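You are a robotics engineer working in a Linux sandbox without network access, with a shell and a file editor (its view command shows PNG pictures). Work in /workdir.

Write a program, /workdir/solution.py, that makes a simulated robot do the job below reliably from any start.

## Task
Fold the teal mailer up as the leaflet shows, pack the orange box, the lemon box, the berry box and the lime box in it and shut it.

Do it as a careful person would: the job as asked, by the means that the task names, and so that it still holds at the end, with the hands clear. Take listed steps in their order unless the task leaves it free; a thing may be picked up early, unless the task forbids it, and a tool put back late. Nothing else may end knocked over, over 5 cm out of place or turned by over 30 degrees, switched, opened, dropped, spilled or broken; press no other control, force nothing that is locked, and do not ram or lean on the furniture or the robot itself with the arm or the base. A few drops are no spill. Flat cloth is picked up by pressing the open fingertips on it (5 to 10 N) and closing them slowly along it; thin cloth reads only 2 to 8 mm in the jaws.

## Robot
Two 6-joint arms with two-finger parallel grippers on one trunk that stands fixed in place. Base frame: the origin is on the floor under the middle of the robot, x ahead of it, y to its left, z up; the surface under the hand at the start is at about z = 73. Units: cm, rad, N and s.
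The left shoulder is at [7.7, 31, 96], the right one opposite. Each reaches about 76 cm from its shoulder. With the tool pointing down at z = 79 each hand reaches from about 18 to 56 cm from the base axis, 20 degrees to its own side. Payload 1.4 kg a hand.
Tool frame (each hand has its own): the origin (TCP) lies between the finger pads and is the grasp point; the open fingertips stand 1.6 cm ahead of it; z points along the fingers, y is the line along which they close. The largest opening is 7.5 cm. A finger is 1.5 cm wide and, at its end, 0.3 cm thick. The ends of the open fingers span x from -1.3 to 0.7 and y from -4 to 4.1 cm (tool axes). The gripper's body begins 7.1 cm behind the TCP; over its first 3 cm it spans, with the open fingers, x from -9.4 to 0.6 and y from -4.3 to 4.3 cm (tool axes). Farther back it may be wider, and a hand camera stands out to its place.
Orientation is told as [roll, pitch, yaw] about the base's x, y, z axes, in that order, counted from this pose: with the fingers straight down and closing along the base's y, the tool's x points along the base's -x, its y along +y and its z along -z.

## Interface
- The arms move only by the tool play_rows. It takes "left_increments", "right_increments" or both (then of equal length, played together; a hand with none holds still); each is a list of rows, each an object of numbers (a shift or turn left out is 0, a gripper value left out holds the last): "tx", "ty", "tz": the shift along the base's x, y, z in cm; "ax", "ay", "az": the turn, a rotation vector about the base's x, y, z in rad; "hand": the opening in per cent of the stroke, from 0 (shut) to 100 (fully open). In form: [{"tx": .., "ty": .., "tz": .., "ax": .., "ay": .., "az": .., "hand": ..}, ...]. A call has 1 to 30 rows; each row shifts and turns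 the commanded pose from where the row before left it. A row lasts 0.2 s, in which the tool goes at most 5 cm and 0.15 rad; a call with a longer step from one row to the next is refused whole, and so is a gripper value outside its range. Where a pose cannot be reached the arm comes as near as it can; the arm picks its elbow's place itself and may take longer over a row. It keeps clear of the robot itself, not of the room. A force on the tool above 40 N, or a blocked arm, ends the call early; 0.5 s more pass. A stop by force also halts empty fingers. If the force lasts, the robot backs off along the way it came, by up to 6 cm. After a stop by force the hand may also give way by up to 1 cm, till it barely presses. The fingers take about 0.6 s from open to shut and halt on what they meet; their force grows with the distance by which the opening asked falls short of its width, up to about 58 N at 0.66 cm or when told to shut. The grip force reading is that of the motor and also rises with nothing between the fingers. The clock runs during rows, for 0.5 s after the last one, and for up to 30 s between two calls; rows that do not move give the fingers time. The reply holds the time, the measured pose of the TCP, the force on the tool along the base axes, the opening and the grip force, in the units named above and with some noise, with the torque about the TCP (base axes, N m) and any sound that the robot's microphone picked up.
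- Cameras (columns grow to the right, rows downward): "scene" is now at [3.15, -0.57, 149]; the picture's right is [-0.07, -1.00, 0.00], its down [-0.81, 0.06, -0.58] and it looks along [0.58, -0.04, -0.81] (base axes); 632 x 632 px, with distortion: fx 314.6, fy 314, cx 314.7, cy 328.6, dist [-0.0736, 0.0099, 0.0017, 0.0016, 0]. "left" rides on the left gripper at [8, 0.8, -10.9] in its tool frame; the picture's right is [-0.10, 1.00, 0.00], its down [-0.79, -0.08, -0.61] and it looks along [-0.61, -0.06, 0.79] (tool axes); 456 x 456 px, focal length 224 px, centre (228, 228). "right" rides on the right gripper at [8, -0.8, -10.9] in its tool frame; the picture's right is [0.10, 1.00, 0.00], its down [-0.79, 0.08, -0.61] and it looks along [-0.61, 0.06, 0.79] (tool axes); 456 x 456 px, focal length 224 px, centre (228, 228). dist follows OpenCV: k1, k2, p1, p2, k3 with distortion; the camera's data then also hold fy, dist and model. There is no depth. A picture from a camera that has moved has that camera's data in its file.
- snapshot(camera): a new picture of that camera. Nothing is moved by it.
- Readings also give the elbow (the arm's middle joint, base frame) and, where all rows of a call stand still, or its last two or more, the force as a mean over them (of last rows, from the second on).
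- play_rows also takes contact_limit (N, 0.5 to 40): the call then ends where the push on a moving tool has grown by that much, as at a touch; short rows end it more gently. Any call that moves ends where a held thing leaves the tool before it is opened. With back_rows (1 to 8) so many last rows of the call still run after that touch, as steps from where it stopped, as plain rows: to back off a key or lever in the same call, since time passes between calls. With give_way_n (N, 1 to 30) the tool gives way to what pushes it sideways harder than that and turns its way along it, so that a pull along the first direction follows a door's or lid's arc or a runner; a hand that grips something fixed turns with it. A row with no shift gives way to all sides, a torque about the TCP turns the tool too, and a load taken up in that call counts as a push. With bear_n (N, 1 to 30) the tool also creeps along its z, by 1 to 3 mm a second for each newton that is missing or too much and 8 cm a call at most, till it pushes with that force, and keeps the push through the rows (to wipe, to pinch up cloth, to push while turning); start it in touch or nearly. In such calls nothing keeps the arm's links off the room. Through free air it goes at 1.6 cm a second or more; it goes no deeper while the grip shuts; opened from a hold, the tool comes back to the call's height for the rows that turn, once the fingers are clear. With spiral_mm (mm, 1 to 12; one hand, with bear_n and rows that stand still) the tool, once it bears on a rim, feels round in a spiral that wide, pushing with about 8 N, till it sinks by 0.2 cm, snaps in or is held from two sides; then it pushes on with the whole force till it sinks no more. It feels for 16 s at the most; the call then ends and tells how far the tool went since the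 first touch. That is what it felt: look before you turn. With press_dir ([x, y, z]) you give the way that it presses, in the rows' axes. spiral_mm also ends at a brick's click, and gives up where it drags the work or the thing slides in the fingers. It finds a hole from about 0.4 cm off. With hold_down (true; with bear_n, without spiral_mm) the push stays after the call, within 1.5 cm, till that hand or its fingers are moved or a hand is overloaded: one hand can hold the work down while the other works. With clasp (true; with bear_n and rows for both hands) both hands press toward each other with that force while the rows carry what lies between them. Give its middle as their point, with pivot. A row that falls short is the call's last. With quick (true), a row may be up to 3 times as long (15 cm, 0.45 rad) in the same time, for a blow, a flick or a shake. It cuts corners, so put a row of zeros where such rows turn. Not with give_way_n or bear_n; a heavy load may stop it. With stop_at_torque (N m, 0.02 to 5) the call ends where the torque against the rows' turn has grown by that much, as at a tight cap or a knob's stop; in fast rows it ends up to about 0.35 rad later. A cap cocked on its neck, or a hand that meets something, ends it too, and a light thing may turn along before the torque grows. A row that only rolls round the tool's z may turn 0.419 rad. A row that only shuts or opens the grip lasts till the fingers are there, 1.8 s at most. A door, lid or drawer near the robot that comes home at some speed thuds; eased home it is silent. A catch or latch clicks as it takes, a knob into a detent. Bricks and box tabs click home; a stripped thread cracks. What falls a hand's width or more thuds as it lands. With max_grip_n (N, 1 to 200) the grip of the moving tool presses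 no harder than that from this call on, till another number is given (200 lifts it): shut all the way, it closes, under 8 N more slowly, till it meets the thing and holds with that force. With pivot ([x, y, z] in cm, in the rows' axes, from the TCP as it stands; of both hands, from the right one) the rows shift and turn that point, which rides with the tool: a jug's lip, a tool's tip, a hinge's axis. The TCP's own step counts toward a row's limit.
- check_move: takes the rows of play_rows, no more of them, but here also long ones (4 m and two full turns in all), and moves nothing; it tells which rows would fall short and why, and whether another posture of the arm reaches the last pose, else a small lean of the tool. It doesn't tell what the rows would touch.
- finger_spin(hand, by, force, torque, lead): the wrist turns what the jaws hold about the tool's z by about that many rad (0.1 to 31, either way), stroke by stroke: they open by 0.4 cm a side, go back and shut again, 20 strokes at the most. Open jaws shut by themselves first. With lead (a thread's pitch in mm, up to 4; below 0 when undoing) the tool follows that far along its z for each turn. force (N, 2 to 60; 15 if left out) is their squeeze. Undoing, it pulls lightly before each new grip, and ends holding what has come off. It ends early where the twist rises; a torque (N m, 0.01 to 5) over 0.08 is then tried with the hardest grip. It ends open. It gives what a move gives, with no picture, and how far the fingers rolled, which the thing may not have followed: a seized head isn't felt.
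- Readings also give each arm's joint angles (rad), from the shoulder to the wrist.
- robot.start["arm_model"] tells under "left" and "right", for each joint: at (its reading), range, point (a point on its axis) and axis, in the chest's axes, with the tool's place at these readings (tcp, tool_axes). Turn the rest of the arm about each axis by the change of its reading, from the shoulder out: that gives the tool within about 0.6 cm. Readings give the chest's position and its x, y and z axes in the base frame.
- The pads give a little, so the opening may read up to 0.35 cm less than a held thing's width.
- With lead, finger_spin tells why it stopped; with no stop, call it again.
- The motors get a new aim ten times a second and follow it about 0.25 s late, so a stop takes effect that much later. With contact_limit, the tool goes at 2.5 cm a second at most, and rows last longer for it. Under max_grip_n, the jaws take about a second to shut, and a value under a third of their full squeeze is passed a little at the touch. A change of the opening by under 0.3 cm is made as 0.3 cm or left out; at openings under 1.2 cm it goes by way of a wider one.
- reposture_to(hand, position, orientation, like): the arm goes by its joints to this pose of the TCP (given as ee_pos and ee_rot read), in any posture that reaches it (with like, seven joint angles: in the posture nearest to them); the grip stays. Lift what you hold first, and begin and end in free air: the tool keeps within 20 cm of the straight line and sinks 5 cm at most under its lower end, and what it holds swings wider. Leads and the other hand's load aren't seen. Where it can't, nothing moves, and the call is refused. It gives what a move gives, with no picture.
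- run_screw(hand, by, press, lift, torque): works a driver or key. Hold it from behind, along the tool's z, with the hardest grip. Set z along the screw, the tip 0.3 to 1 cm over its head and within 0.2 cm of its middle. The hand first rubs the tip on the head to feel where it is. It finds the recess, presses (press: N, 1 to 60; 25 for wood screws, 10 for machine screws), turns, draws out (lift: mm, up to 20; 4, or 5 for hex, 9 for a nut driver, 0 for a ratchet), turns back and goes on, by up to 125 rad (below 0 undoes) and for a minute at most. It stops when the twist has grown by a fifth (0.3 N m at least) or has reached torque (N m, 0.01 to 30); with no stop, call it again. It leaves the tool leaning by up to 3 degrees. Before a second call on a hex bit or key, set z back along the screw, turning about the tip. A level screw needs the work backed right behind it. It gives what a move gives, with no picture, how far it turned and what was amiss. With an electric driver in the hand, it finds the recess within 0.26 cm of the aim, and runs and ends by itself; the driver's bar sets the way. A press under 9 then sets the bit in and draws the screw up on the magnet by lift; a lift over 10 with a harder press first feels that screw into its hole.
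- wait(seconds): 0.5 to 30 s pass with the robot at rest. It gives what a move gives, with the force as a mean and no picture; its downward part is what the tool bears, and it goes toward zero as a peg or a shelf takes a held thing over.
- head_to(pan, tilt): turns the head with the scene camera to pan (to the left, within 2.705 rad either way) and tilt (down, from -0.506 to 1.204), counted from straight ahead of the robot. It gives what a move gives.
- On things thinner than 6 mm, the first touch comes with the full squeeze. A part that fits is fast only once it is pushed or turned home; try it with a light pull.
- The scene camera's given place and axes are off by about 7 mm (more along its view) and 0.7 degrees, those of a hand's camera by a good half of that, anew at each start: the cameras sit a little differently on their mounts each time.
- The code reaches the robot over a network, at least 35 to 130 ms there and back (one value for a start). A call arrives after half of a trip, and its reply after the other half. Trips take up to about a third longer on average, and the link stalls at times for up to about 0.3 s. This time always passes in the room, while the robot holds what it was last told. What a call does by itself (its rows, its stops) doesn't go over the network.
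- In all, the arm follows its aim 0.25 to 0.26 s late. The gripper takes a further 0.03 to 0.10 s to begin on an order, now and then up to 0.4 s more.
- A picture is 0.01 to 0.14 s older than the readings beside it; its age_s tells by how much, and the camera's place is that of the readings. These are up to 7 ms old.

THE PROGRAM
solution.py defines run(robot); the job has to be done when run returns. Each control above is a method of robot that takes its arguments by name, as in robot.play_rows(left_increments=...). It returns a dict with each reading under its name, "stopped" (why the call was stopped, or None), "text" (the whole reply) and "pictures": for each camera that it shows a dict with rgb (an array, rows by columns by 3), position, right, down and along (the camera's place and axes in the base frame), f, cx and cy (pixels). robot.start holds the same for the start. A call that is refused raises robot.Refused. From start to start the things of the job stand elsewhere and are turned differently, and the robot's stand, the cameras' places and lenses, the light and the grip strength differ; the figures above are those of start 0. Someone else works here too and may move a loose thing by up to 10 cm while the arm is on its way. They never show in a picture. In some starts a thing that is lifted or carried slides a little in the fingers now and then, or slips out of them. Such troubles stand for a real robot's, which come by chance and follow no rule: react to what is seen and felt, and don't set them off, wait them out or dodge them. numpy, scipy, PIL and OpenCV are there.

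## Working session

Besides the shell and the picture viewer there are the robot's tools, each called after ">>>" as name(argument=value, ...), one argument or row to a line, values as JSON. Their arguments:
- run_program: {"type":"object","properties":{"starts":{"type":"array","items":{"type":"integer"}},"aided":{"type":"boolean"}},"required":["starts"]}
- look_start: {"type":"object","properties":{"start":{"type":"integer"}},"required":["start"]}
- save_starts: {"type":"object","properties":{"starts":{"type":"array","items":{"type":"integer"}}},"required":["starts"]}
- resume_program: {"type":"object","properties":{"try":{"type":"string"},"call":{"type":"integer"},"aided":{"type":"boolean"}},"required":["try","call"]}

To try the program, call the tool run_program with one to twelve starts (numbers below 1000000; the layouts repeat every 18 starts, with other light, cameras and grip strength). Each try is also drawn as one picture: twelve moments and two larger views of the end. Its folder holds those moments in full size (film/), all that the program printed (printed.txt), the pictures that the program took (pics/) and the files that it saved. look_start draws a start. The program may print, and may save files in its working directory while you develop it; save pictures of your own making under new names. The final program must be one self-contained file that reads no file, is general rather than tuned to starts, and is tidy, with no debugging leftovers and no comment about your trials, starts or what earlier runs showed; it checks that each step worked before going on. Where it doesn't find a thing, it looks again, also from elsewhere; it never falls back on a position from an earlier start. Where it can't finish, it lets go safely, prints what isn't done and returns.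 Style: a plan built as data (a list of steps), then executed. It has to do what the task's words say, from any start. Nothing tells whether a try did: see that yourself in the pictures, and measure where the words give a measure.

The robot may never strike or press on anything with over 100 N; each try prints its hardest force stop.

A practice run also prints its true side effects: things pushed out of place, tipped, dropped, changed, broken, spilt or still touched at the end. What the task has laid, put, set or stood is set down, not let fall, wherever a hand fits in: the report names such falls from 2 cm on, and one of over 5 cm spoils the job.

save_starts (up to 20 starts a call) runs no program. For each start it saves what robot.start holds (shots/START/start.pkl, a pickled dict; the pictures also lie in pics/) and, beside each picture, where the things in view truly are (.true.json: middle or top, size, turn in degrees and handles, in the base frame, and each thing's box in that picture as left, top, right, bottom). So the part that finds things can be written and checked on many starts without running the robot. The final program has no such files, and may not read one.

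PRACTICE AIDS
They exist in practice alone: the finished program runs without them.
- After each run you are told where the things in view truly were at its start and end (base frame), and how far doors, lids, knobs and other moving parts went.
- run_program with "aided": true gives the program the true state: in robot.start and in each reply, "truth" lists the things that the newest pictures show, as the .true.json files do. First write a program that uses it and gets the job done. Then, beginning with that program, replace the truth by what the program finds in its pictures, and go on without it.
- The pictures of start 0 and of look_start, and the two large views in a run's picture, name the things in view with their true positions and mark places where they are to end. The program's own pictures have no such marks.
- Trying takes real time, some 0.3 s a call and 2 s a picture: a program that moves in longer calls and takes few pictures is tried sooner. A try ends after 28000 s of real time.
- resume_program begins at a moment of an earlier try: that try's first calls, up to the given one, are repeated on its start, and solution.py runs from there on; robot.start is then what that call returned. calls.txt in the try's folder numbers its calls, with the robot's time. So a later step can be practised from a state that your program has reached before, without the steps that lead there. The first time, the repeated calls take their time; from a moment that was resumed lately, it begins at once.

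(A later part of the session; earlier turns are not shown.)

```bash
cd /workdir && ls && cat src/a_geom.py src/c_robot.py
```

```text
__pycache__
dev
pics
runs
shots
solution.py
src
start0
import copy

import cv2
import numpy as np
from scipy.ndimage import map_coordinates
from scipy.optimize import least_squares
from scipy.spatial.transform import Rotation

SIDES = {"left": -1, "right": 1}        # sign of each hand's side along the mailer's length
TABLE_Z = 73.0
UP = np.array([0.0, 0.0, 1.0])


class Trouble(Exception):
    """A step could not be done."""


# ---------------------------------------------------------------- geometry

def turn(vector):
    return cv2.Rodrigues(np.asarray(vector, float))[0]


def turn_vector(matrix):
    return Rotation.from_matrix(matrix).as_rotvec()


def about(axis, degrees):
    return turn(np.asarray(axis, float) * np.radians(degrees))


def unit(vector):
    vector = np.asarray(vector, float)
    return vector / np.linalg.norm(vector, axis=-1, keepdims=True)


def wrap(degrees, period=360.0):
    return (degrees + period / 2) % period - period / 2


FINGERS_DOWN = np.diag([-1.0, 1.0, -1.0])


def read_rotation(angles):
    return Rotation.from_euler("xyz", angles).as_matrix() @ FINGERS_DOWN


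# ---------------------------------------------------------------- the mailer
# Flat coordinates (cm): u along the floor's length, v toward the lid, w out of the inner face.

CARD = 0.16
WALL = 5.0              # height of the walls
HALF_V = 4.89           # creases of the front and back wall
EAR_U = 8.05            # creases of the ears
SIDE_U = 8.28           # creases of the outer side walls
LID_U = 7.46            # creases of the lid's wings
LID = 9.58              # depth of the lid


def _panels():
    """name: (parent, point on the crease, crease axis, outline), parents first."""
    def both(half):
        return half + [(-u, v) for u, v in reversed(half)]

    notch = [(1.1 * np.cos(a), -9.9 + 1.05 * np.sin(a)) for a in np.radians([70, 35, 0])]
    panels = {
        "floor": (None, (0, 0), (1, 0), both([(SIDE_U, -HALF_V), (SIDE_U, HALF_V)])),
        "front": ("floor", (0, -HALF_V), (-1, 0), both(notch + [(EAR_U, -9.9), (EAR_U, -HALF_V)])),
        "back": ("floor", (0, HALF_V), (1, 0), both([(EAR_U, HALF_V), (EAR_U, 9.89)])),
        "lid": ("back", (0, 9.89), (1, 0), both([(LID_U, 9.89), (LID_U, 19.47)])),
        "tuck": ("lid", (0, 19.47), (1, 0),
                 both([(7.0, 19.47), (7.0, 22.0), (6.75, 22.95), (6.0, 23.7), (5.0, 23.95)])),
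    }
    ear = [(EAR_U, 5.08), (12.15, 5.08), (12.5, 5.45), (12.5, 8.05), (10.2, 9.6), (EAR_U, 9.72)]
    right = {
        "front ear": ("front", EAR_U, [(u, -v) for u, v in reversed(ear)]),
        "back ear": ("back", EAR_U, ear),
        "outer": ("floor", SIDE_U, [(SIDE_U, -4.9), (13.29, -4.9), (13.29, 4.9), (SIDE_U, 4.9)]),
        "rim": ("{} outer", 13.29, [(13.29, -4.65), (13.76, -4.65), (13.76, 4.65), (13.29, 4.65)]),
        "inner": ("{} rim", 13.76, [(13.76, -4.62), (18.58, -4.32), (18.58, 4.32), (13.76, 4.62)]),
        "wing": ("lid", LID_U, [(LID_U, 10.0), (8.7, 10.5), (9.7, 11.3), (10.7, 12.5),
                                (11.58, 14.1), (11.58, 17.6), (LID_U, 19.0)]),
    }
    for side, s in SIDES.items():
        for name, (parent, crease, outline) in right.items():
            outline = [(s * u, v) for u, v in outline][::s]
            panels[f"{side} {name}"] = (parent.format(side), (s * crease, 0), (0, -s), outline)
    return {name: (parent, np.r_[point, 0.0], np.r_[axis, 0.0], np.c_[outline, np.zeros(len(outline))])
            for name, (parent, point, axis, outline) in panels.items()}


PANELS = _panels()


class Mailer:
    """Where the mailer lies (x, y, yaw) and how far each crease is folded, all angles in degrees."""

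    def __init__(self, values):
        self.values = {name: 0.0 for name in PANELS if name != "floor"} | values

    def __getitem__(self, key):
        return self.values[key]

    def but(self, changes):
        return Mailer(self.values | changes)

    @property
    def axes(self):
        return about(UP, self["yaw"])

    @property
    def origin(self):
        return np.array([self["x"], self["y"], TABLE_Z])

    def place(self, point):
        """From the mailer's axes (u, v, height over the table) to the base frame."""
        return np.asarray(point, float) @ self.axes.T + self.origin

    def local(self, point):
        return (np.asarray(point, float) - self.origin) @ self.axes

    def frames(self):
        """For each panel, the rotation and shift that take its flat coordinates to the base frame."""
        frames = {"floor": (self.axes, self.origin + UP * CARD / 2)}
        for name, (parent, point, axis, _) in PANELS.items():
            if parent:
                rot, shift = frames[parent]
                fold = about(axis, self[name])
                frames[name] = (rot @ fold, shift + rot @ (point - fold @ point))
        return frames

    def outlines(self):
        return {name: PANELS[name][3] @ rot.T + shift for name, (rot, shift) in self.frames().items()}


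# ---------------------------------------------------------------- arm kinematics

JOINTS = [0, 1, 3, 4, 5, 6]


class Chain:
    """The six joints of one arm."""

    def __init__(self, start, side):
        model = start["arm_model"][side]
        chest = np.array(start["chest position"], float)
        self.zero = np.array(model["at"])[JOINTS]
        self.limits = np.array(model["range"])[JOINTS]
        self.points = np.array(model["point"])[JOINTS] + chest
        self.axes = unit(np.array(model["axis"])[JOINTS])
        self.tcp = np.array(model["tcp"]) + chest
        self.tool = Rotation.from_matrix(np.array(model["tool_axes"]).T).as_matrix()

    def adjusted(self, offsets, shift, tilt):
        """This chain with offsets in its joints, and with its shoulder shifted and tilted."""
        chain, rot, shoulder = copy.copy(self), turn(np.r_[tilt, 0.0]), self.points[0]
        chain.zero, chain.axes, chain.tool = self.zero - offsets, self.axes @ rot.T, rot @ self.tool
        chain.points, chain.tcp = ((p - shoulder) @ rot.T + shoulder + shift for p in (self.points, self.tcp))
        return chain

    def links(self, q):
        """The TCP, the tool's axes, and a point and the direction of each joint's axis."""
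        rot, shift, points, axes = np.eye(3), np.zeros(3), [], []
        for point, axis, angle in zip(self.points, self.axes, q - self.zero):
            points.append(rot @ point + shift)
            axes.append(rot @ axis)
            step = turn(axis * angle)
            shift = shift + rot @ (point - step @ point)
            rot = rot @ step
        return rot @ self.tcp + shift, rot @ self.tool, np.array(points), np.array(axes)

    def pose(self, q):
        return self.links(q)[:2]

    def solve(self, position, rotation, q, lever=20.0):
        """Joint angles near q for a pose, and by how much (cm) they miss it."""
        for _ in range(60):
            tcp, tool, points, axes = self.links(q)
            miss = np.r_[position - tcp, lever * cv2.Rodrigues(rotation @ tool.T)[0].ravel()]
            if np.linalg.norm(miss) < 0.005:
                break
            jac = np.vstack([np.cross(axes, tcp - points).T, lever * axes.T])
            step = np.linalg.solve(jac.T @ jac + 0.5 * np.eye(6), jac.T @ miss)
            q = q + step * min(1.0, 0.4 / np.abs(step).max())
        return q, np.linalg.norm(miss)


# ---------------------------------------------------------------- the arms

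TIP = np.array([0.0, 0.0, 1.6])                 # end of the shut fingers, tool frame
STROKE = 7.5
STIFFNESS = np.array([80.0, 70.0, 80.0, 10.0, 10.0, 10.0])              # N m / rad
FRICTION = np.array([0.004, 0.014, 0.0125, 0.009, 0.007, 0.0065])       # rad that a joint trails by
BACKLASH = np.array([0.0025, 0.001, 0.001, 0.001, 0.0017, 0.0015])      # rad that a link trails its motor by
SAG = np.array([0.0, -0.005, 0.003, 0.003, 0.0, 0.0])
MIDDLE = np.array([0.6, 0.6, 1.6, 0.9, 1.57, 0.0])                      # a posture to start searches from


class Pose:
    """Where the fingertip is to be, the tool's axes, and the force (N) and torque (N cm) it is to exert there.

    pace is the way (cm) per row on the straight line to this pose; with None the joints swing straight there.
    """

    def __init__(self, tip, axes, force=(0, 0, 0), opening=None, pace=2.0):
        self.tip, self.axes, self.opening, self.pace = np.array(tip, float), axes, opening, pace
        self.force = np.r_[force, np.zeros(6 - len(force))]

    def shifted(self, shift, force=(0, 0, 0), opening=None, pace=2.0):
        return Pose(self.tip + shift, self.axes, force, opening, pace)

    def toward(self, other, share):
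        axes = turn(share * turn_vector(other.axes @ self.axes.T)) @ self.axes
        return Pose(self.tip + share * (other.tip - self.tip), axes,
                    self.force + share * (other.force - self.force), other.opening)

    def rows_to(self, other, pace):
        """How many rows the way to another pose takes."""
        angle = np.linalg.norm(turn_vector(other.axes @ self.axes.T))
        return max(np.linalg.norm(other.tip - self.tip) / pace, angle / min(0.13, 0.04 + 0.045 * pace),
                   np.linalg.norm(other.force[:3] - self.force[:3]) / 8)


class Arm:
    """One arm: its calibration, its readings and what it was last told."""

    def __init__(self, start, side):
        self.side, self.chain = side, Chain(start, side)
        self.true, self.mount = self.chain, np.zeros(6)
        self.read(start)
        self.forget_aim()

    def read(self, reply):
        self.joints = np.array(reply[f"{self.side}_joint angles"], float)[JOINTS]
        self.opening = reply[f"{self.side}_opening"]
        self.told = (np.array(reply[f"{self.side}_ee_pos"], float), read_rotation(reply[f"{self.side}_ee_rot"]))

    def forget_aim(self):
        """Take the arm's present place for its aim, as the robot does after a stop."""
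        self.aim = self.told
        self.wanted, self.lead, self.trim = self.joints.copy(), np.zeros(6), np.zeros(6)
        self.force = np.zeros(6)

    def pose_at(self, joints):
        tcp, axes = self.true.pose(joints)
        return Pose(tcp + axes @ TIP, axes)

    @property
    def pose(self):
        return self.pose_at(self.joints)

    @property
    def goal(self):
        return self.pose_at(self.wanted).shifted(0, self.force)

    def solve(self, pose, near=None, margin=0.03):
        """The joint readings for a pose, or None where it is out of reach."""
        q, miss = self.true.solve(pose.tip - pose.axes @ TIP, pose.axes, MIDDLE if near is None else near)
        low, high = self.chain.limits.T
        inside = (q > low + margin).all() and (q < high - margin).all() and q[2] > 0.35 + margin
        return q if miss < 0.05 and inside else None

    def easy_axes(self, points):
        """The most upright axes, the camera toward the shoulder, in which the fingertip gets to all the points."""
        away = np.mean(points, 0) - self.chain.points[0]
        yaw = np.degrees(np.arctan2(-away[1], -away[0]))
        for pitch in (0, 10, 20, 30, 38):
            axes = tool_axes(yaw, pitch)
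            if all(self.solve(Pose(point, axes), margin=0.2) is not None for point in points):
                break
        return axes

    def tip_jacobian(self, joints):
        tcp, tool, points, axes = self.true.links(joints)
        return np.c_[np.cross(axes, tcp + tool @ TIP - points), axes].T

    def track(self, poses):
        """(joints, force, opening) for each row of the way through the poses."""
        rows, last, joints = [], self.goal, self.wanted
        for pose in poses:
            if pose.pace is None:
                first, joints = joints, self.reach(pose)
                way = [self.pose_at(first + k / 8 * (joints - first)) for k in range(9)]
                count = 1 + int(8 * max(a.rows_to(b, 4.0) for a, b in zip(way, way[1:])))
                rows += [(first + k / count * (joints - first), pose.force, pose.opening) for k in range(1, count + 1)]
            else:
                count = 1 + int(last.rows_to(pose, pose.pace))
                for k in range(1, count + 1):
                    between = last.toward(pose, k / count)
                    joints = self.reach(between, joints)
                    rows.append((joints, between.force, between.opening))
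            last = pose
        return rows

    def reach(self, pose, near=None):
        joints = self.solve(pose, near, margin=0.0)
        if joints is None:
            raise Trouble(f"the {self.side} hand cannot reach {pose.tip.round(1)}")
        return joints

    def advance(self, joints, force):
        """Move the aim so that the joints come to these angles against friction and a force; gives the step."""
        self.lead = np.clip(self.lead + 3 * (joints - self.wanted), -FRICTION, FRICTION)
        self.wanted, self.force = joints, force
        bend = self.tip_jacobian(joints).T @ force / 100 / STIFFNESS
        low, high = self.chain.limits.T
        aim = self.chain.pose(np.clip(joints + self.lead + self.trim + bend - SAG, low + 0.01, high - 0.01))
        step = np.r_[aim[0] - self.aim[0], turn_vector(aim[1] @ self.aim[1].T)]
        self.aim = aim
        return step


def row_at(rows, share):
    """The row of (joints, force, opening) at a share of the way through a track."""
    place = max(share * len(rows) - 1, 0)
    (joints, force, _), after = rows[int(place)], rows[min(int(np.ceil(place)), len(rows) - 1)]
    return joints + place % 1 * (after[0] - joints), force + place % 1 * (after[1] - force), after[2]


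class Rig:
    """The robot: moves the calibrated arms and takes pictures."""

    def __init__(self, robot):
        self.robot = robot
        self.arms = {side: Arm(robot.start, side) for side in SIDES}
        self.scene_error = np.zeros(6)
        self.reply = robot.start

    def take(self, reply):
        self.reply = reply
        for arm in self.arms.values():
            arm.read(reply)

    def play(self, tracks, **options):
        """Play rows of (joints, force, opening), for one arm or for both at once."""
        count = max(len(rows) for rows in tracks.values())
        played = {side: [] for side in tracks}
        for k in range(count):
            rows = {side: row_at(rows, (k + 1) / count) for side, rows in tracks.items()}
            steps = {side: self.arms[side].advance(*row[:2]) for side, row in rows.items()}
            parts = 1 + int(max(max(np.linalg.norm(s[:3]) / 4.9, np.linalg.norm(s[3:]) / 0.148) for s in steps.values()))
            for side, step in steps.items():
                row = dict(zip(("tx", "ty", "tz", "ax", "ay", "az"), map(float, step / parts)))
                if rows[side][2] is not None:
                    row["hand"] = float(np.clip(100 * rows[side][2] / STROKE, 0, 100))
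                played[side] += [row] * parts
        for first in range(0, max(map(len, played.values())), 30):
            reply = self.robot.play_rows(
                **{f"{side}_increments": rows[first:first + 30] for side, rows in played.items()}, **options)
            self.take(reply)
            if reply["stopped"] or "out of reach" in reply["text"]:
                for side in tracks:
                    self.arms[side].forget_aim()
                raise Trouble(f"a move was cut short: {reply['stopped'] or 'out of reach'}")

    def move(self, side, *poses, **options):
        self.move_both({side: poses}, **options)

    def move_both(self, paths, **options):
        for side, poses in paths.items():
            if poses[0].pace is None:
                self.arms[side].trim = np.zeros(6)
        self.play({side: self.arms[side].track(poses) for side, poses in paths.items()}, **options)

    def move_together(self, stages):
        """Move hands through lists of poses, stage by stage, so that they begin and end each stage at once."""
        for paths in zip(*stages.values()):
            self.move_both(dict(zip(stages, paths)))

    def settle(self, *sides, within=0.12, tries=3):
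        """Take out what the free hands still miss their goals by."""
        for _ in range(tries):
            arms = [self.arms[side] for side in sides]
            arms = [arm for arm in arms if np.linalg.norm(arm.pose.tip - arm.goal.tip) > within]
            if not arms:
                return
            for arm in arms:
                miss = arm.wanted - arm.joints
                moving = np.abs(miss) > 0.0015
                arm.trim = np.where(moving, arm.trim + miss * 0.8, arm.trim)
                arm.lead = np.where(moving & (miss * arm.lead < 0), 0.6 * FRICTION * np.sign(miss), arm.lead)
            self.play({arm.side: [(arm.wanted, arm.force, None)] for arm in arms})

    def look(self, camera):
        picture = self.robot.snapshot(camera=camera)["pictures"][camera]
        view = View(camera, picture)
        if camera in self.arms:
            view.ride_on(self.arms[camera])
        self.place_camera(view)
        return view

    def place_camera(self, view):
        """Put a view's camera where the calibration has it."""
        position, axes = view.told
        if view.camera in self.arms:
            arm = self.arms[view.camera]
            tcp, tool = arm.true.pose(view.joints)
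            view.position, view.axes = tcp + tool @ (position + arm.mount[:3]), tool @ turn(arm.mount[3:]) @ axes
        else:
            view.position, view.axes = position + self.scene_error[:3], turn(self.scene_error[3:]) @ axes


def tool_axes(yaw, pitch=0.0, lean=0.0, toward=0.0):
    """Fingers down with the camera on the side `yaw`, that side dipped by `pitch`, then leaned to point `toward`."""
    side = about(UP, toward) @ [1.0, 0.0, 0.0]
    return about(np.cross(side, UP), lean) @ about(UP, yaw) @ about([0, 1, 0], pitch) @ np.diag([1.0, -1.0, -1.0])


class Stance:
    """A way to hold a hand at the mailer. Places and angles are written for the right hand, mirrored for the left."""

    def __init__(self, mailer, side, yaw=0.0, pitch=0.0, lean=0.0, toward=90.0):
        sign, axes = SIDES[side], tool_axes(yaw, pitch, lean, toward)
        self.origin, self.frame = mailer.origin, mailer.axes * [sign, 1, 1]
        self.axes = self.frame @ axes * [1, sign, 1]
        self.corner = 0.55 * np.clip(pitch / 10, -1, 1) * self.axes[:, 0]      # the fingertip's lower corner
        self.across = -self.frame @ axes[:, 1]

    def at(self, point, force=(0, 0, 0), opening=None, pace=2.0, finger=0.0):
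        """The pose with the fingertip, or a finger that far along the jaws' line, at a point (u, v, height)."""
        lever, force = self.corner + finger * self.across, self.frame @ np.asarray(force, float)
        return Pose(self.origin + self.frame @ np.asarray(point, float) - lever, self.axes,
                    np.r_[force, np.cross(lever, force)], opening, pace)
```

```bash
cd /workdir && cat src/e_job.py dev/base.py dev/dbg.py dev/x1.py dev/mk.sh dev/off.py
```

```text
# ---------------------------------------------------------------- the job

OTHER = {"left": "right", "right": "left"}
CENTRE = np.array([0.0, 6.0, 0.15])     # middle of the flat blank's upper face
FOLLOW = 0.8            # share of the fingers' way that a blank dragged by them goes
GAP = 7.8               # between the open fingertips


def stays(angle):
    """The angle that a crease springs back to from this one."""
    return 0.6 * (angle - 15)


def outside(mailer, side, panel, u, v, clear=0.4):
    """A point off a panel's outer face and the direction into that face, as the hand on that side sees them."""
    rot, shift = mailer.frames()[panel]
    mirror = np.array([SIDES[side], 1, 1])
    point = mailer.local(rot @ (np.array([u, v, -clear]) * mirror) + shift)
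    return point * mirror, rot[:, 2] @ mailer.axes * mirror


class Job:
    def __init__(self, robot):
        self.rig = Rig(robot)
        self.mailer = None

    def note(self, *what):
        pass

    def rest_pose(self, side):
        return Pose([26, -26 * SIDES[side], 90], tool_axes(-110 * SIDES[side]), opening=0, pace=None)

    def rest(self, *sides):
        self.rig.move_both({side: [self.rest_pose(side)] for side in sides})

    def stroke(self, goal, spots):
        """Press fingertips on these spots of the flat blank and slide it toward a goal; it follows only in part."""
        paths = {}
        for side, spot in spots.items():
            arm, start, end = self.rig.arms[side], self.mailer.place(spot), goal.place(spot)
            centre, swing = self.mailer.place(CENTRE), wrap(goal["yaw"] - self.mailer["yaw"])
            shift = goal.place(CENTRE) - centre
            way = [centre + t * shift + about(UP, t * swing) @ (start - centre) for t in np.linspace(0, 1 / FOLLOW, 7)]
            axes = arm.easy_axes(way)
            drags = [-8 * UP + 3.5 * unit(b - a) for a, b in zip(way, way[1:])]
            paths[side] = ([Pose(start + 7 * UP, axes, opening=0, pace=None)],
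                           [Pose(start + UP, axes), Pose(start, axes, -2 * UP, pace=0.4), Pose(start, axes, -8 * UP)],
                           [Pose(point, axes, drag, pace=1.0) for point, drag in zip(way[1:], drags)],
                           [Pose(way[-1], axes, -8 * UP), Pose(way[-1], axes), Pose(way[-1] + 7 * UP, axes)])
        self.rig.move_together(paths)

    def square_up(self, x):
        for _ in range(12):
            mailer, final = self.mailer, Mailer({"x": x, "y": 0.0, "yaw": -90.0})
            swing, shift = wrap(final["yaw"] - mailer["yaw"]), final.place(CENTRE) - mailer.place(CENTRE)
            if abs(swing) < 3 and np.linalg.norm(shift) < 1.2:
                return
            if np.linalg.norm(shift) > 4:
                shift *= min(1, 10 / np.linalg.norm(shift))
                side = "left" if (mailer.place(CENTRE) + shift / 2)[1] > 0 else "right"
                near = mailer.local([34, -6 * SIDES[side], TABLE_Z] - shift) - CENTRE
                spots, swing = {side: CENTRE + near * min(1, 5 / np.linalg.norm(near))}, 0
            else:
                swing = np.clip(swing, -35, 35)
                spots = {side: CENTRE + about(UP, -90 - mailer["yaw"] - swing / FOLLOW / 2) @ [11 * sign, 0, 0]
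                         for side, sign in SIDES.items()}
            goal = mailer.but({"yaw": mailer["yaw"] + swing})
            corner = goal.origin + mailer.place(CENTRE) + shift - goal.place(CENTRE)
            self.stroke(goal.but({"x": corner[0], "y": corner[1]}), spots)
            self.rest(*spots)
            self.see()

    def pinch(self, side, panel, crease, way, length, pitch, target=48, press=14, grip=12):
        """Lift a flat panel's edge: one finger stands on the card, the other carries the edge round it.

        crease is the point (u, v) of the crease to work at, way the direction (degrees) from there to the edge.
        """
        rig, first = self.rig, max(self.mailer[panel], 0.0)
        out, yaw = about(UP, way)[:, 0], 0 if way else -90
        behind = GAP - 0.7 - length * np.cos(np.radians(first))
        anchor, sign = np.r_[crease, 0.1] - behind * out, np.sign(out.sum())

        def rolled(roll, gap, force, opening=None, lift=0.0):
            return Stance(self.mailer, side, yaw, pitch, roll, way).at(
                anchor + lift * UP, -force * UP, opening, finger=-sign * gap / 2)

        def level(gap, force, opening=None, lift=0.0, pace=2.0):
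            return Stance(self.mailer, side, yaw, pitch, -1.0, way).at(
                anchor + lift * UP + gap / 2 * out, -force * UP, opening, pace)

        rig.move(side, level(GAP, 0, STROKE, 6, None), level(GAP, 0, lift=0.7))
        rig.settle(side)
        gap = GAP - 0.7
        rig.move(side, level(GAP, 2, pace=0.3), level(GAP, 6), level(gap, 6, gap - 0.3), level(gap, press))
        rig.move(side, level(gap, press, gap - 1.6), *[level(gap, press)] * 3, max_grip_n=grip)
        self.note("squeezed %.2f" % gap, panel)
        path = []
        for angle in np.arange(first + 3, target + 1, 3.0):
            roll = 0.69 * (angle - first)
            gap = behind * np.cos(np.radians(roll)) + length * np.cos(np.radians(angle - roll))
            path.append(rolled(roll, gap, press, gap - 1.6))
        rig.move(side, *path)
        self.note("rolled %.0f for %.0f gap %.2f" % (roll, angle, gap), panel)
        back = roll - 0.69 * (target - stays(target))
        rig.move(side, rolled(back, gap + 0.4, press), rolled(back, GAP, 6, STROKE), rolled(back, GAP, 3),
                 rolled(back, GAP, 0, lift=0.5), max_grip_n=200)
        rig.move(side, rolled(back, GAP, 0, lift=4), rolled(0, GAP, 0, lift=8))

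    def hold(self, side, spot, stance, opening=0, force=12):
        """Press the card down at a spot (u, v) and stay there."""
        stance, spot = Stance(self.mailer, side, *stance), np.r_[spot, 0.15]
        above = stance.at(spot).shifted(-8 * stance.axes[:, 2], opening=opening, pace=None)
        self.rig.move(side, above, stance.at(spot + UP), stance.at(spot, -2 * UP, pace=0.4), stance.at(spot, -force * UP))

    def withdraw(self, side):
        """Ease off, back the hand out along its fingers and take it to its rest."""
        goal = self.rig.arms[side].goal
        self.rig.move(side, goal.shifted(0), goal.shifted(0.6 * UP), goal.shifted(0.6 * UP - 8 * goal.axes[:, 2]))
        self.rest(side)

    def arc(self, side, panel, keys, step=5):
        """Poses of a fingertip that follows a panel's outer face; keys are (angle, u, v, clearance, *stance)."""
        keys, poses = np.array(keys, float), []
        for first, last in zip(keys, keys[1:]):
            for angle, u, v, clear, *stance in np.linspace(first, last, 2 + int(abs(last[0] - first[0]) / step))[1:]:
                point, _ = outside(self.mailer.but({panel: angle}), side, panel, u, v, clear)
                point[2] = max(point[2], 0.25)
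                poses.append(Stance(self.mailer, side, *stance).at(point, opening=0, pace=0.8))
        return poses
class DevJob(Job):
    def note(self,tag,*keys):
        s=''
        for h,a in self.rig.arms.items():
            p=self.mailer.local(a.pose.tip)
            if abs(p[0])<22 and p[1]>-11: s+=' %s(%.1f %.1f %.1f|%.1f %.1f %.1f o%.1f g%.0f F%.0f %.0f %.0f)'%(h[0].upper(),*p,*((a.pose.tip-a.goal.tip)@self.mailer.axes),a.opening,self.rig.reply[h+'_gripper_force'],*(np.array(self.rig.reply[h+'_contact_force'])@self.mailer.axes))
        t=truth_of(self.rig.reply)
        print('  ',tag,s,tr(self.rig,*keys) if keys else brief(t))
    def survey(self):
        rig=self.rig; self.rest(*SIDES)
        sv=rig.look('scene'); m,sc=find_blank(sv); views=[sv]
        for h in SIDES:
            for u,v,z,*st in ((0,0,17,-90,0,0,0),(5,12,12,-90,0,10,0),(3,2,10,0,0,0,0),(10,0,12,30,20,0,0),(6,-3,11,-120,0,25,180)):
                p=Stance(m,h,*st).at([u,v,z],opening=STROKE,pace=None)
                if rig.arms[h].solve(p) is None: print('skip',h,u,v); continue
                rig.move(h,p); views.append(rig.look(h))
            self.rest(h)
        m,mi=calibrate(rig,views,m); self.mailer=m; rig.look('scene'); t=truth_of(rig.reply)
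        print('cal',[(len(k),round(float(np.median(abs(k))),2)) for k in mi],brief(m.values)[:60],'truth',brief(t))
        self.gauge=(m['yaw']-t['yaw'],np.array([t['x'],t['y'],0]),np.array([m['x'],m['y'],0]))
    def see(self,snap=True):
        if snap: self.rig.look('scene')
        t=truth_of(self.rig.reply); g=self.gauge
        if 'x' in t:
            p=about(UP,g[0])@(np.array([t['x'],t['y'],0])-g[1])+g[2]; t.update(x=p[0],y=p[1],yaw=t['yaw']+g[0])
        self.mailer=self.mailer.but({k:v for k,v in t.items() if k not in('z','tilt')}); print('   see',brief(truth_of(self.rig.reply)))


import pickle, time
LOG=[]
SHORT={'front wall':'front','back wall':'back','lid':'lid','tuck flap':'tuck'}
for _s in SIDES:
    SHORT.update({f'{_s} front ear':f'{_s} front ear',f'{_s} back ear':f'{_s} back ear',f'{_s} outer wall':f'{_s} outer',f'{_s} wall top':f'{_s} rim',f'{_s} inner wall':f'{_s} inner',f'{_s} lid wing':f'{_s} wing'})
def truth_of(reply):
    v={}
    for t in reply.get('truth') or []:
        if t['name']=='teal mailer': v.update(x=t['centre'][0],y=t['centre'][1],yaw=t['yaw'],tilt=t['tilt'],z=t['centre'][2])
        elif t['name'][12:] in SHORT: v[SHORT[t['name'][12:]]]=t['now']
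    return v
def brief(v):
    ab=lambda k:''.join(w[0] for w in k.split()) if ' ' in k else k
    return ' '.join(f'{ab(k)}={x:g}' for k,x in v.items() if abs(x)>=1)
def show(rig,m,tag,sides=('left','right')):
    s=f"{tag} t{rig.reply['time_s']:.0f}"
    for h in sides:
        a=rig.arms[h]
        s+=f" {h[0].upper()}{np.round(m.local(a.pose.tip),2)} e{np.round((a.pose.tip-a.goal.tip)@m.axes,1)} F{np.round(np.array(rig.reply[h+'_contact_force'])@m.axes).astype(int)}"
    snd=[str(v) for k,v in rig.reply.items() if 'sound' in k or 'hear' in k]
    print(s,'|',brief(truth_of(rig.reply)),*snd)
def why(rig):
    t=rig.reply['text']; i=t.find('out of reach'); return t[i:i+160].split('\n')[0] if i>=0 else str(rig.reply['stopped'])
def tr(rig,*keys):
    t=truth_of(rig.reply); return ' '.join('%g'%t.get(k,np.nan) for k in keys)
class Counting:
    def __init__(s,robot,n): s.robot,s.n,s.start,s.Refused=robot,n,robot.start,robot.Refused
    def __getattr__(s,k):
        f=getattr(s.robot,k)
        def g(**kw):
            s.n+=1; r=f(**kw)
            for key,v in r.items():
                if ('sound' in key or 'hear' in key or 'micro' in key) and v: print('   SOUND',v)
            return r
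        return g
import io,base64
import sys
def flat(o):
    if type(o).__name__ in('Job','DevJob','Rig','Arm','Chain','Mailer','Pose','Stance','Box','Table'): return ('@',type(o).__name__,{k:flat(v) for k,v in o.__dict__.items() if k not in('robot','reply','views')})
    if isinstance(o,dict): return {k:flat(v) for k,v in o.items()}
    if isinstance(o,list): return [flat(v) for v in o]
    return o
def unflat(o):
    if isinstance(o,tuple) and len(o)==3 and isinstance(o[0],str) and o[0]=='@':
        x=object.__new__(globals()[o[1]]); x.__dict__.update({k:unflat(v) for k,v in o[2].items()}); return x
    if isinstance(o,dict): return {k:unflat(v) for k,v in o.items()}
    if isinstance(o,list): return [unflat(v) for v in o]
    return o
def drive(robot,cls,plan,stop=None):
    ck=pickle.loads(base64.b64decode(CK)) if CK else None
    robot=Counting(robot,ck['n'] if ck else 0)
    if ck: job=unflat(ck['job']); job.rig.robot=robot; job.rig.reply=robot.start; first=ck['k']
    else: job=cls(robot); first=0
    for k,step in list(enumerate(plan))[first:stop]:
        pickle.dump(dict(n=robot.n,k=k,job=flat(job)),open(f'ck{k}.pkl','wb'))
        print(f"[{k} call {robot.n} t{job.rig.reply['time_s']:.0f}]",*step)
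        try: getattr(job,step[0])(*step[1:])
        except Trouble as e:
            print('TROUBLE',e,why(job.rig)); break
    else:
        k=len(plan[:stop]); pickle.dump(dict(n=robot.n,k=k,job=flat(job)),open(f'ck{k}.pkl','wb')); print(f'[{k} call {robot.n}] end')
    return job
def seesaw(self):
    st=Stance(self.mailer,'left',0,30); a=np.radians(self.mailer['front']); 
    P=lambda t,c=0:[3,-4.89-4*np.cos(t)+c*np.sin(t),4*np.sin(t)+.15+c*np.cos(t)]
    self.rig.move('left',st.at(P(a,1)+5*UP,opening=0,pace=None),st.at(P(a,1)))
    for d in (10,20,30,45,60):
        self.rig.move('left',st.at(P(a-np.radians(d),.4),pace=.5)); self.rig.settle('left'); self.note('saw %d'%d)
    self.rig.move('left',st.at(P(a,1),pace=.5),st.at(P(a,1)+5*UP)); self.note('end')
DevJob.seesaw=seesaw
PLAN=[()]*12+[('pinch','right','front',(3,-4.89),-90,5.0,36,168,40,.5,9),('rest','right'),('see',),('seesaw',)]
def run(robot): drive(robot,DevJob,PLAN)
#!/bin/sh
# mk.sh experiment [run step]
cd /workdir
cat src/[a-y]_*.py dev/dbg.py > solution.py
python - "$2" "$3" >> solution.py <<'P'
import sys,base64,glob,pickle
if sys.argv[1]:
    f=glob.glob(f'runs/{int(sys.argv[1]):03d}_*/ck{sys.argv[2]}.pkl')[0]; b=open(f,'rb').read()
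    print('CK=',repr(base64.b64encode(b).decode())); print(f,'call',pickle.loads(b)['n'],file=sys.stderr)
else: print('CK=None')
P
cat dev/base.py "$1" >> solution.py
python -m py_compile solution.py
import pickle,sys
exec(''.join(open(f'/workdir/{f}').read() for f in ('src/a_geom.py','src/b_vision.py','src/c_robot.py','src/d_cal.py','src/e_job.py','dev/dbg.py')))
START=pickle.load(open('/workdir/shots/0/start.pkl','rb'))
ARMS={h:Arm(START,h) for h in SIDES}
from scipy.spatial import cKDTree
def _box(x0,x1,y0,y1,s0,s1,h=0.6):
    g=lambda a,b:np.linspace(a,b,max(2,int((b-a)/h)+1))
    P=np.stack(np.meshgrid(g(x0,x1),g(y0,y1),g(s0,s1),indexing='ij'),-1)
    k=np.zeros(P.shape[:3],bool); k[[0,-1]]=k[:,[0,-1]]=k[:,:,[0,-1]]=True
    return P[k]
def _finger():
    P=[]
    for s in np.arange(0,8.71,0.3):
        w=np.interp(s,[0,5.1,6.2,6.9],[1.1,4.6,6.6,9.9]); t=np.interp(s,[0,2,3.5,5,7,8.7],[.25,.55,1.0,1.7,2.7,2.9])
        for x in np.linspace(0.55-w,0.55,int(w/.35)+2): P+=[(x,0,s),(x,t,s)]
        for y in np.arange(.3,t,.35): P+=[(.55,y,s),(.55-w,y,s)]
    return np.array(P)
FING=_finger()
_a=np.linspace(0,2*np.pi,20,endpoint=False)
PARTS={'body':_box(-9.4,.6,-4.5,4.5,8.7,11.5),'motor':np.array([(-4.4+3*np.cos(a),3*np.sin(a),s) for a in _a for s in np.arange(11.5,19,1)]),
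 'cam':np.vstack([_box(6.5,9.8,-2,2,11,14.2),_box(-1,7,-.4,.4,12.3,13)])}
_sph=unit(np.random.default_rng(0).normal(size=(80,3)))
def cloud(h,pose,op,near=None):
    f=lambda P:pose.tip+(P*[1,1,-1])@pose.axes.T
    C={k:f(v) for k,v in PARTS.items()}
    F=np.vstack([FING+[0,op/2,0],FING*[1,-1,1]-[0,op/2,0]])
    C['tip']=f(F[F[:,2]<1.6]); C['fing']=f(F[F[:,2]>=1.6])
    q=ARMS[h].solve(pose,near,margin=0.0)
    if q is not None:
        p=ARMS[h].chain.links(q)[2]
        C['wrist']=np.vstack([c+3.8*_sph for c in (p[3],p[4],p[5],(p[3]+p[4])/2,(p[4]+p[5])/2)])
        C['arm']=np.vstack([p[k]+t*(p[k+1]-p[k])+3.5*_sph[:40] for k in (1,2) for t in np.linspace(0,1,8)])
    return C,q
def pdist(P,name,fr):
    rot,sh=fr[name]; L=(P-sh)@rot; O=PANELS[name][3][:,:2]; A,B=O,np.roll(O,-1,0); d=B-A
    t=np.clip(((L[:,None,:2]-A)*d).sum(-1)/(d*d).sum(-1),0,1); e=np.linalg.norm(L[:,None,:2]-A-t[...,None]*d,axis=-1).min(1)
    c=((A[:,1]>L[:,1:2])!=(B[:,1]>L[:,1:2]))&(L[:,:1]<A[:,0]+(L[:,1:2]-A[:,1])*d[:,0]/(d[:,1]+1e-12))
    return np.hypot(np.where(c.sum(1)%2==1,0,e),L[:,2])
def check(m,hands,tag='',lim=0.6,quiet=False):
    "hands: side -> (pose, opening)"
    fr=m.frames(); out=[]; Cs={}
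    for h,(pose,op) in hands.items():
        C,q=cloud(h,pose,op); Cs[h]=C
        if q is None: out.append(f'{h[0]}:UNREACH')
        else:
            lo,hi=ARMS[h].chain.limits.T; lo=lo.copy(); lo[2]=.35; mg=np.degrees(np.minimum(q-lo,hi-q))
            if mg.min()<8: out.append(f'{h[0]}:j{mg.argmin()}={mg.min():.0f}')
        for k,P in C.items():
            z=P[:,2].min()-TABLE_Z
            if k not in('tip','fing') and z<2 or k=='fing' and z<0.3: out.append(f'{h[0]}.{k}-table {z:.1f}')
            if k in('wrist','motor','body','cam'):
                d=np.hypot(np.maximum(P[:,0]-16,0),np.maximum(np.abs(P[:,2]-89)-1.5,0)).min()
                if d<3: out.append(f'{h[0]}.{k}-plate {d:.1f}')
            if k=='tip': continue
            for n in PANELS:
                d=pdist(P,n,fr).min()
                if d<lim: out.append(f"{h[0]}.{k}-{''.join(w[0] for w in n.split()) if ' ' in n else n} {d:.1f}")
    if len(Cs)==2:
        d=cKDTree(np.vstack(list(Cs['left'].values()))).query(np.vstack(list(Cs['right'].values())))[0].min()
        if d<4: out.append(f'HANDS {d:.1f}')
    if not quiet: print(tag,'; '.join(out) or 'ok')
    return Cs,out
def draw(scenes,path='/tmp/g.png',sc=7):
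    rows=[]
    for m,hands in scenes:
        Cs,_=check(m,hands,quiet=True); row=[]
        for ia,ib,ca,cb in((0,2,0,12),(1,2,0,12),(0,1,0,0)):
            im=np.full((46*sc if 0 else 40*sc,56*sc,3),255,np.uint8)
            px=lambda P:np.round(np.c_[(m.local(P)[:,ia]-ca+28)*sc,(20-m.local(P)[:,ib]+cb)*sc]).astype(np.int32)
            for h,C in Cs.items():
                for k,P in C.items():
                    if k!='arm':
                        for p in px(P): cv2.circle(im,tuple(map(int,p)),0,(200,0,0) if h=='left' else (0,0,200),-1)
            for O in m.outlines().values(): cv2.polylines(im,[px(O)],True,(0,130,0),1)
            row.append(im)
        rows.append(np.hstack(row))
    cv2.imwrite(path,np.vstack(rows)[...,::-1])
def hp(m,h,p,yaw=0,pitch=0,lean=0,toward=90,op=0,finger=0):
    return Stance(m,h,yaw,pitch,lean,toward).at(p,finger=finger),op
import json,glob
from PIL import Image
def loadpic(path):
    d=json.load(open(path[:-4]+'.json')); d['rgb']=np.array(Image.open(path).convert('RGB')); return d
def loadview(path,start,arms,near=None):
    cam=path[:-4].split('_')[-1]; pic=loadpic(path); v=View(cam,pic)
    if cam!='scene':
        p0=start['pictures'][cam]; v0=View(cam,p0); a=arms[cam]
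        t,R=a.chain.pose(np.array(start[f'{cam}_joint angles'])[JOINTS])
        Rm=R.T@v0.axes; pm=R.T@(v0.position-t)
        Rt=v.axes@Rm.T; a.joints,miss=a.chain.solve(v.position-Rt@pm,Rt,MIDDLE); a.lead=np.zeros(6); v.ride_on(a)
    return v
def overlay(v,m,sc=1):
    im=cv2.resize(v.rgb,None,fx=sc,fy=sc,interpolation=cv2.INTER_CUBIC)
    for O in m.outlines().values():
        D=np.vstack([np.linspace(a,b,8) for a,b in zip(O,np.roll(O,-1,0))])
        if ((D-v.position)@v.axes[:,2]).min()>1: cv2.polylines(im,[np.round(((v.project(D)+.5)*sc-.5)*16).astype(np.int32)],True,(255,0,0),1,cv2.LINE_AA,4)
    return im
class Fake:
    def __init__(s,start): s.start=start
```

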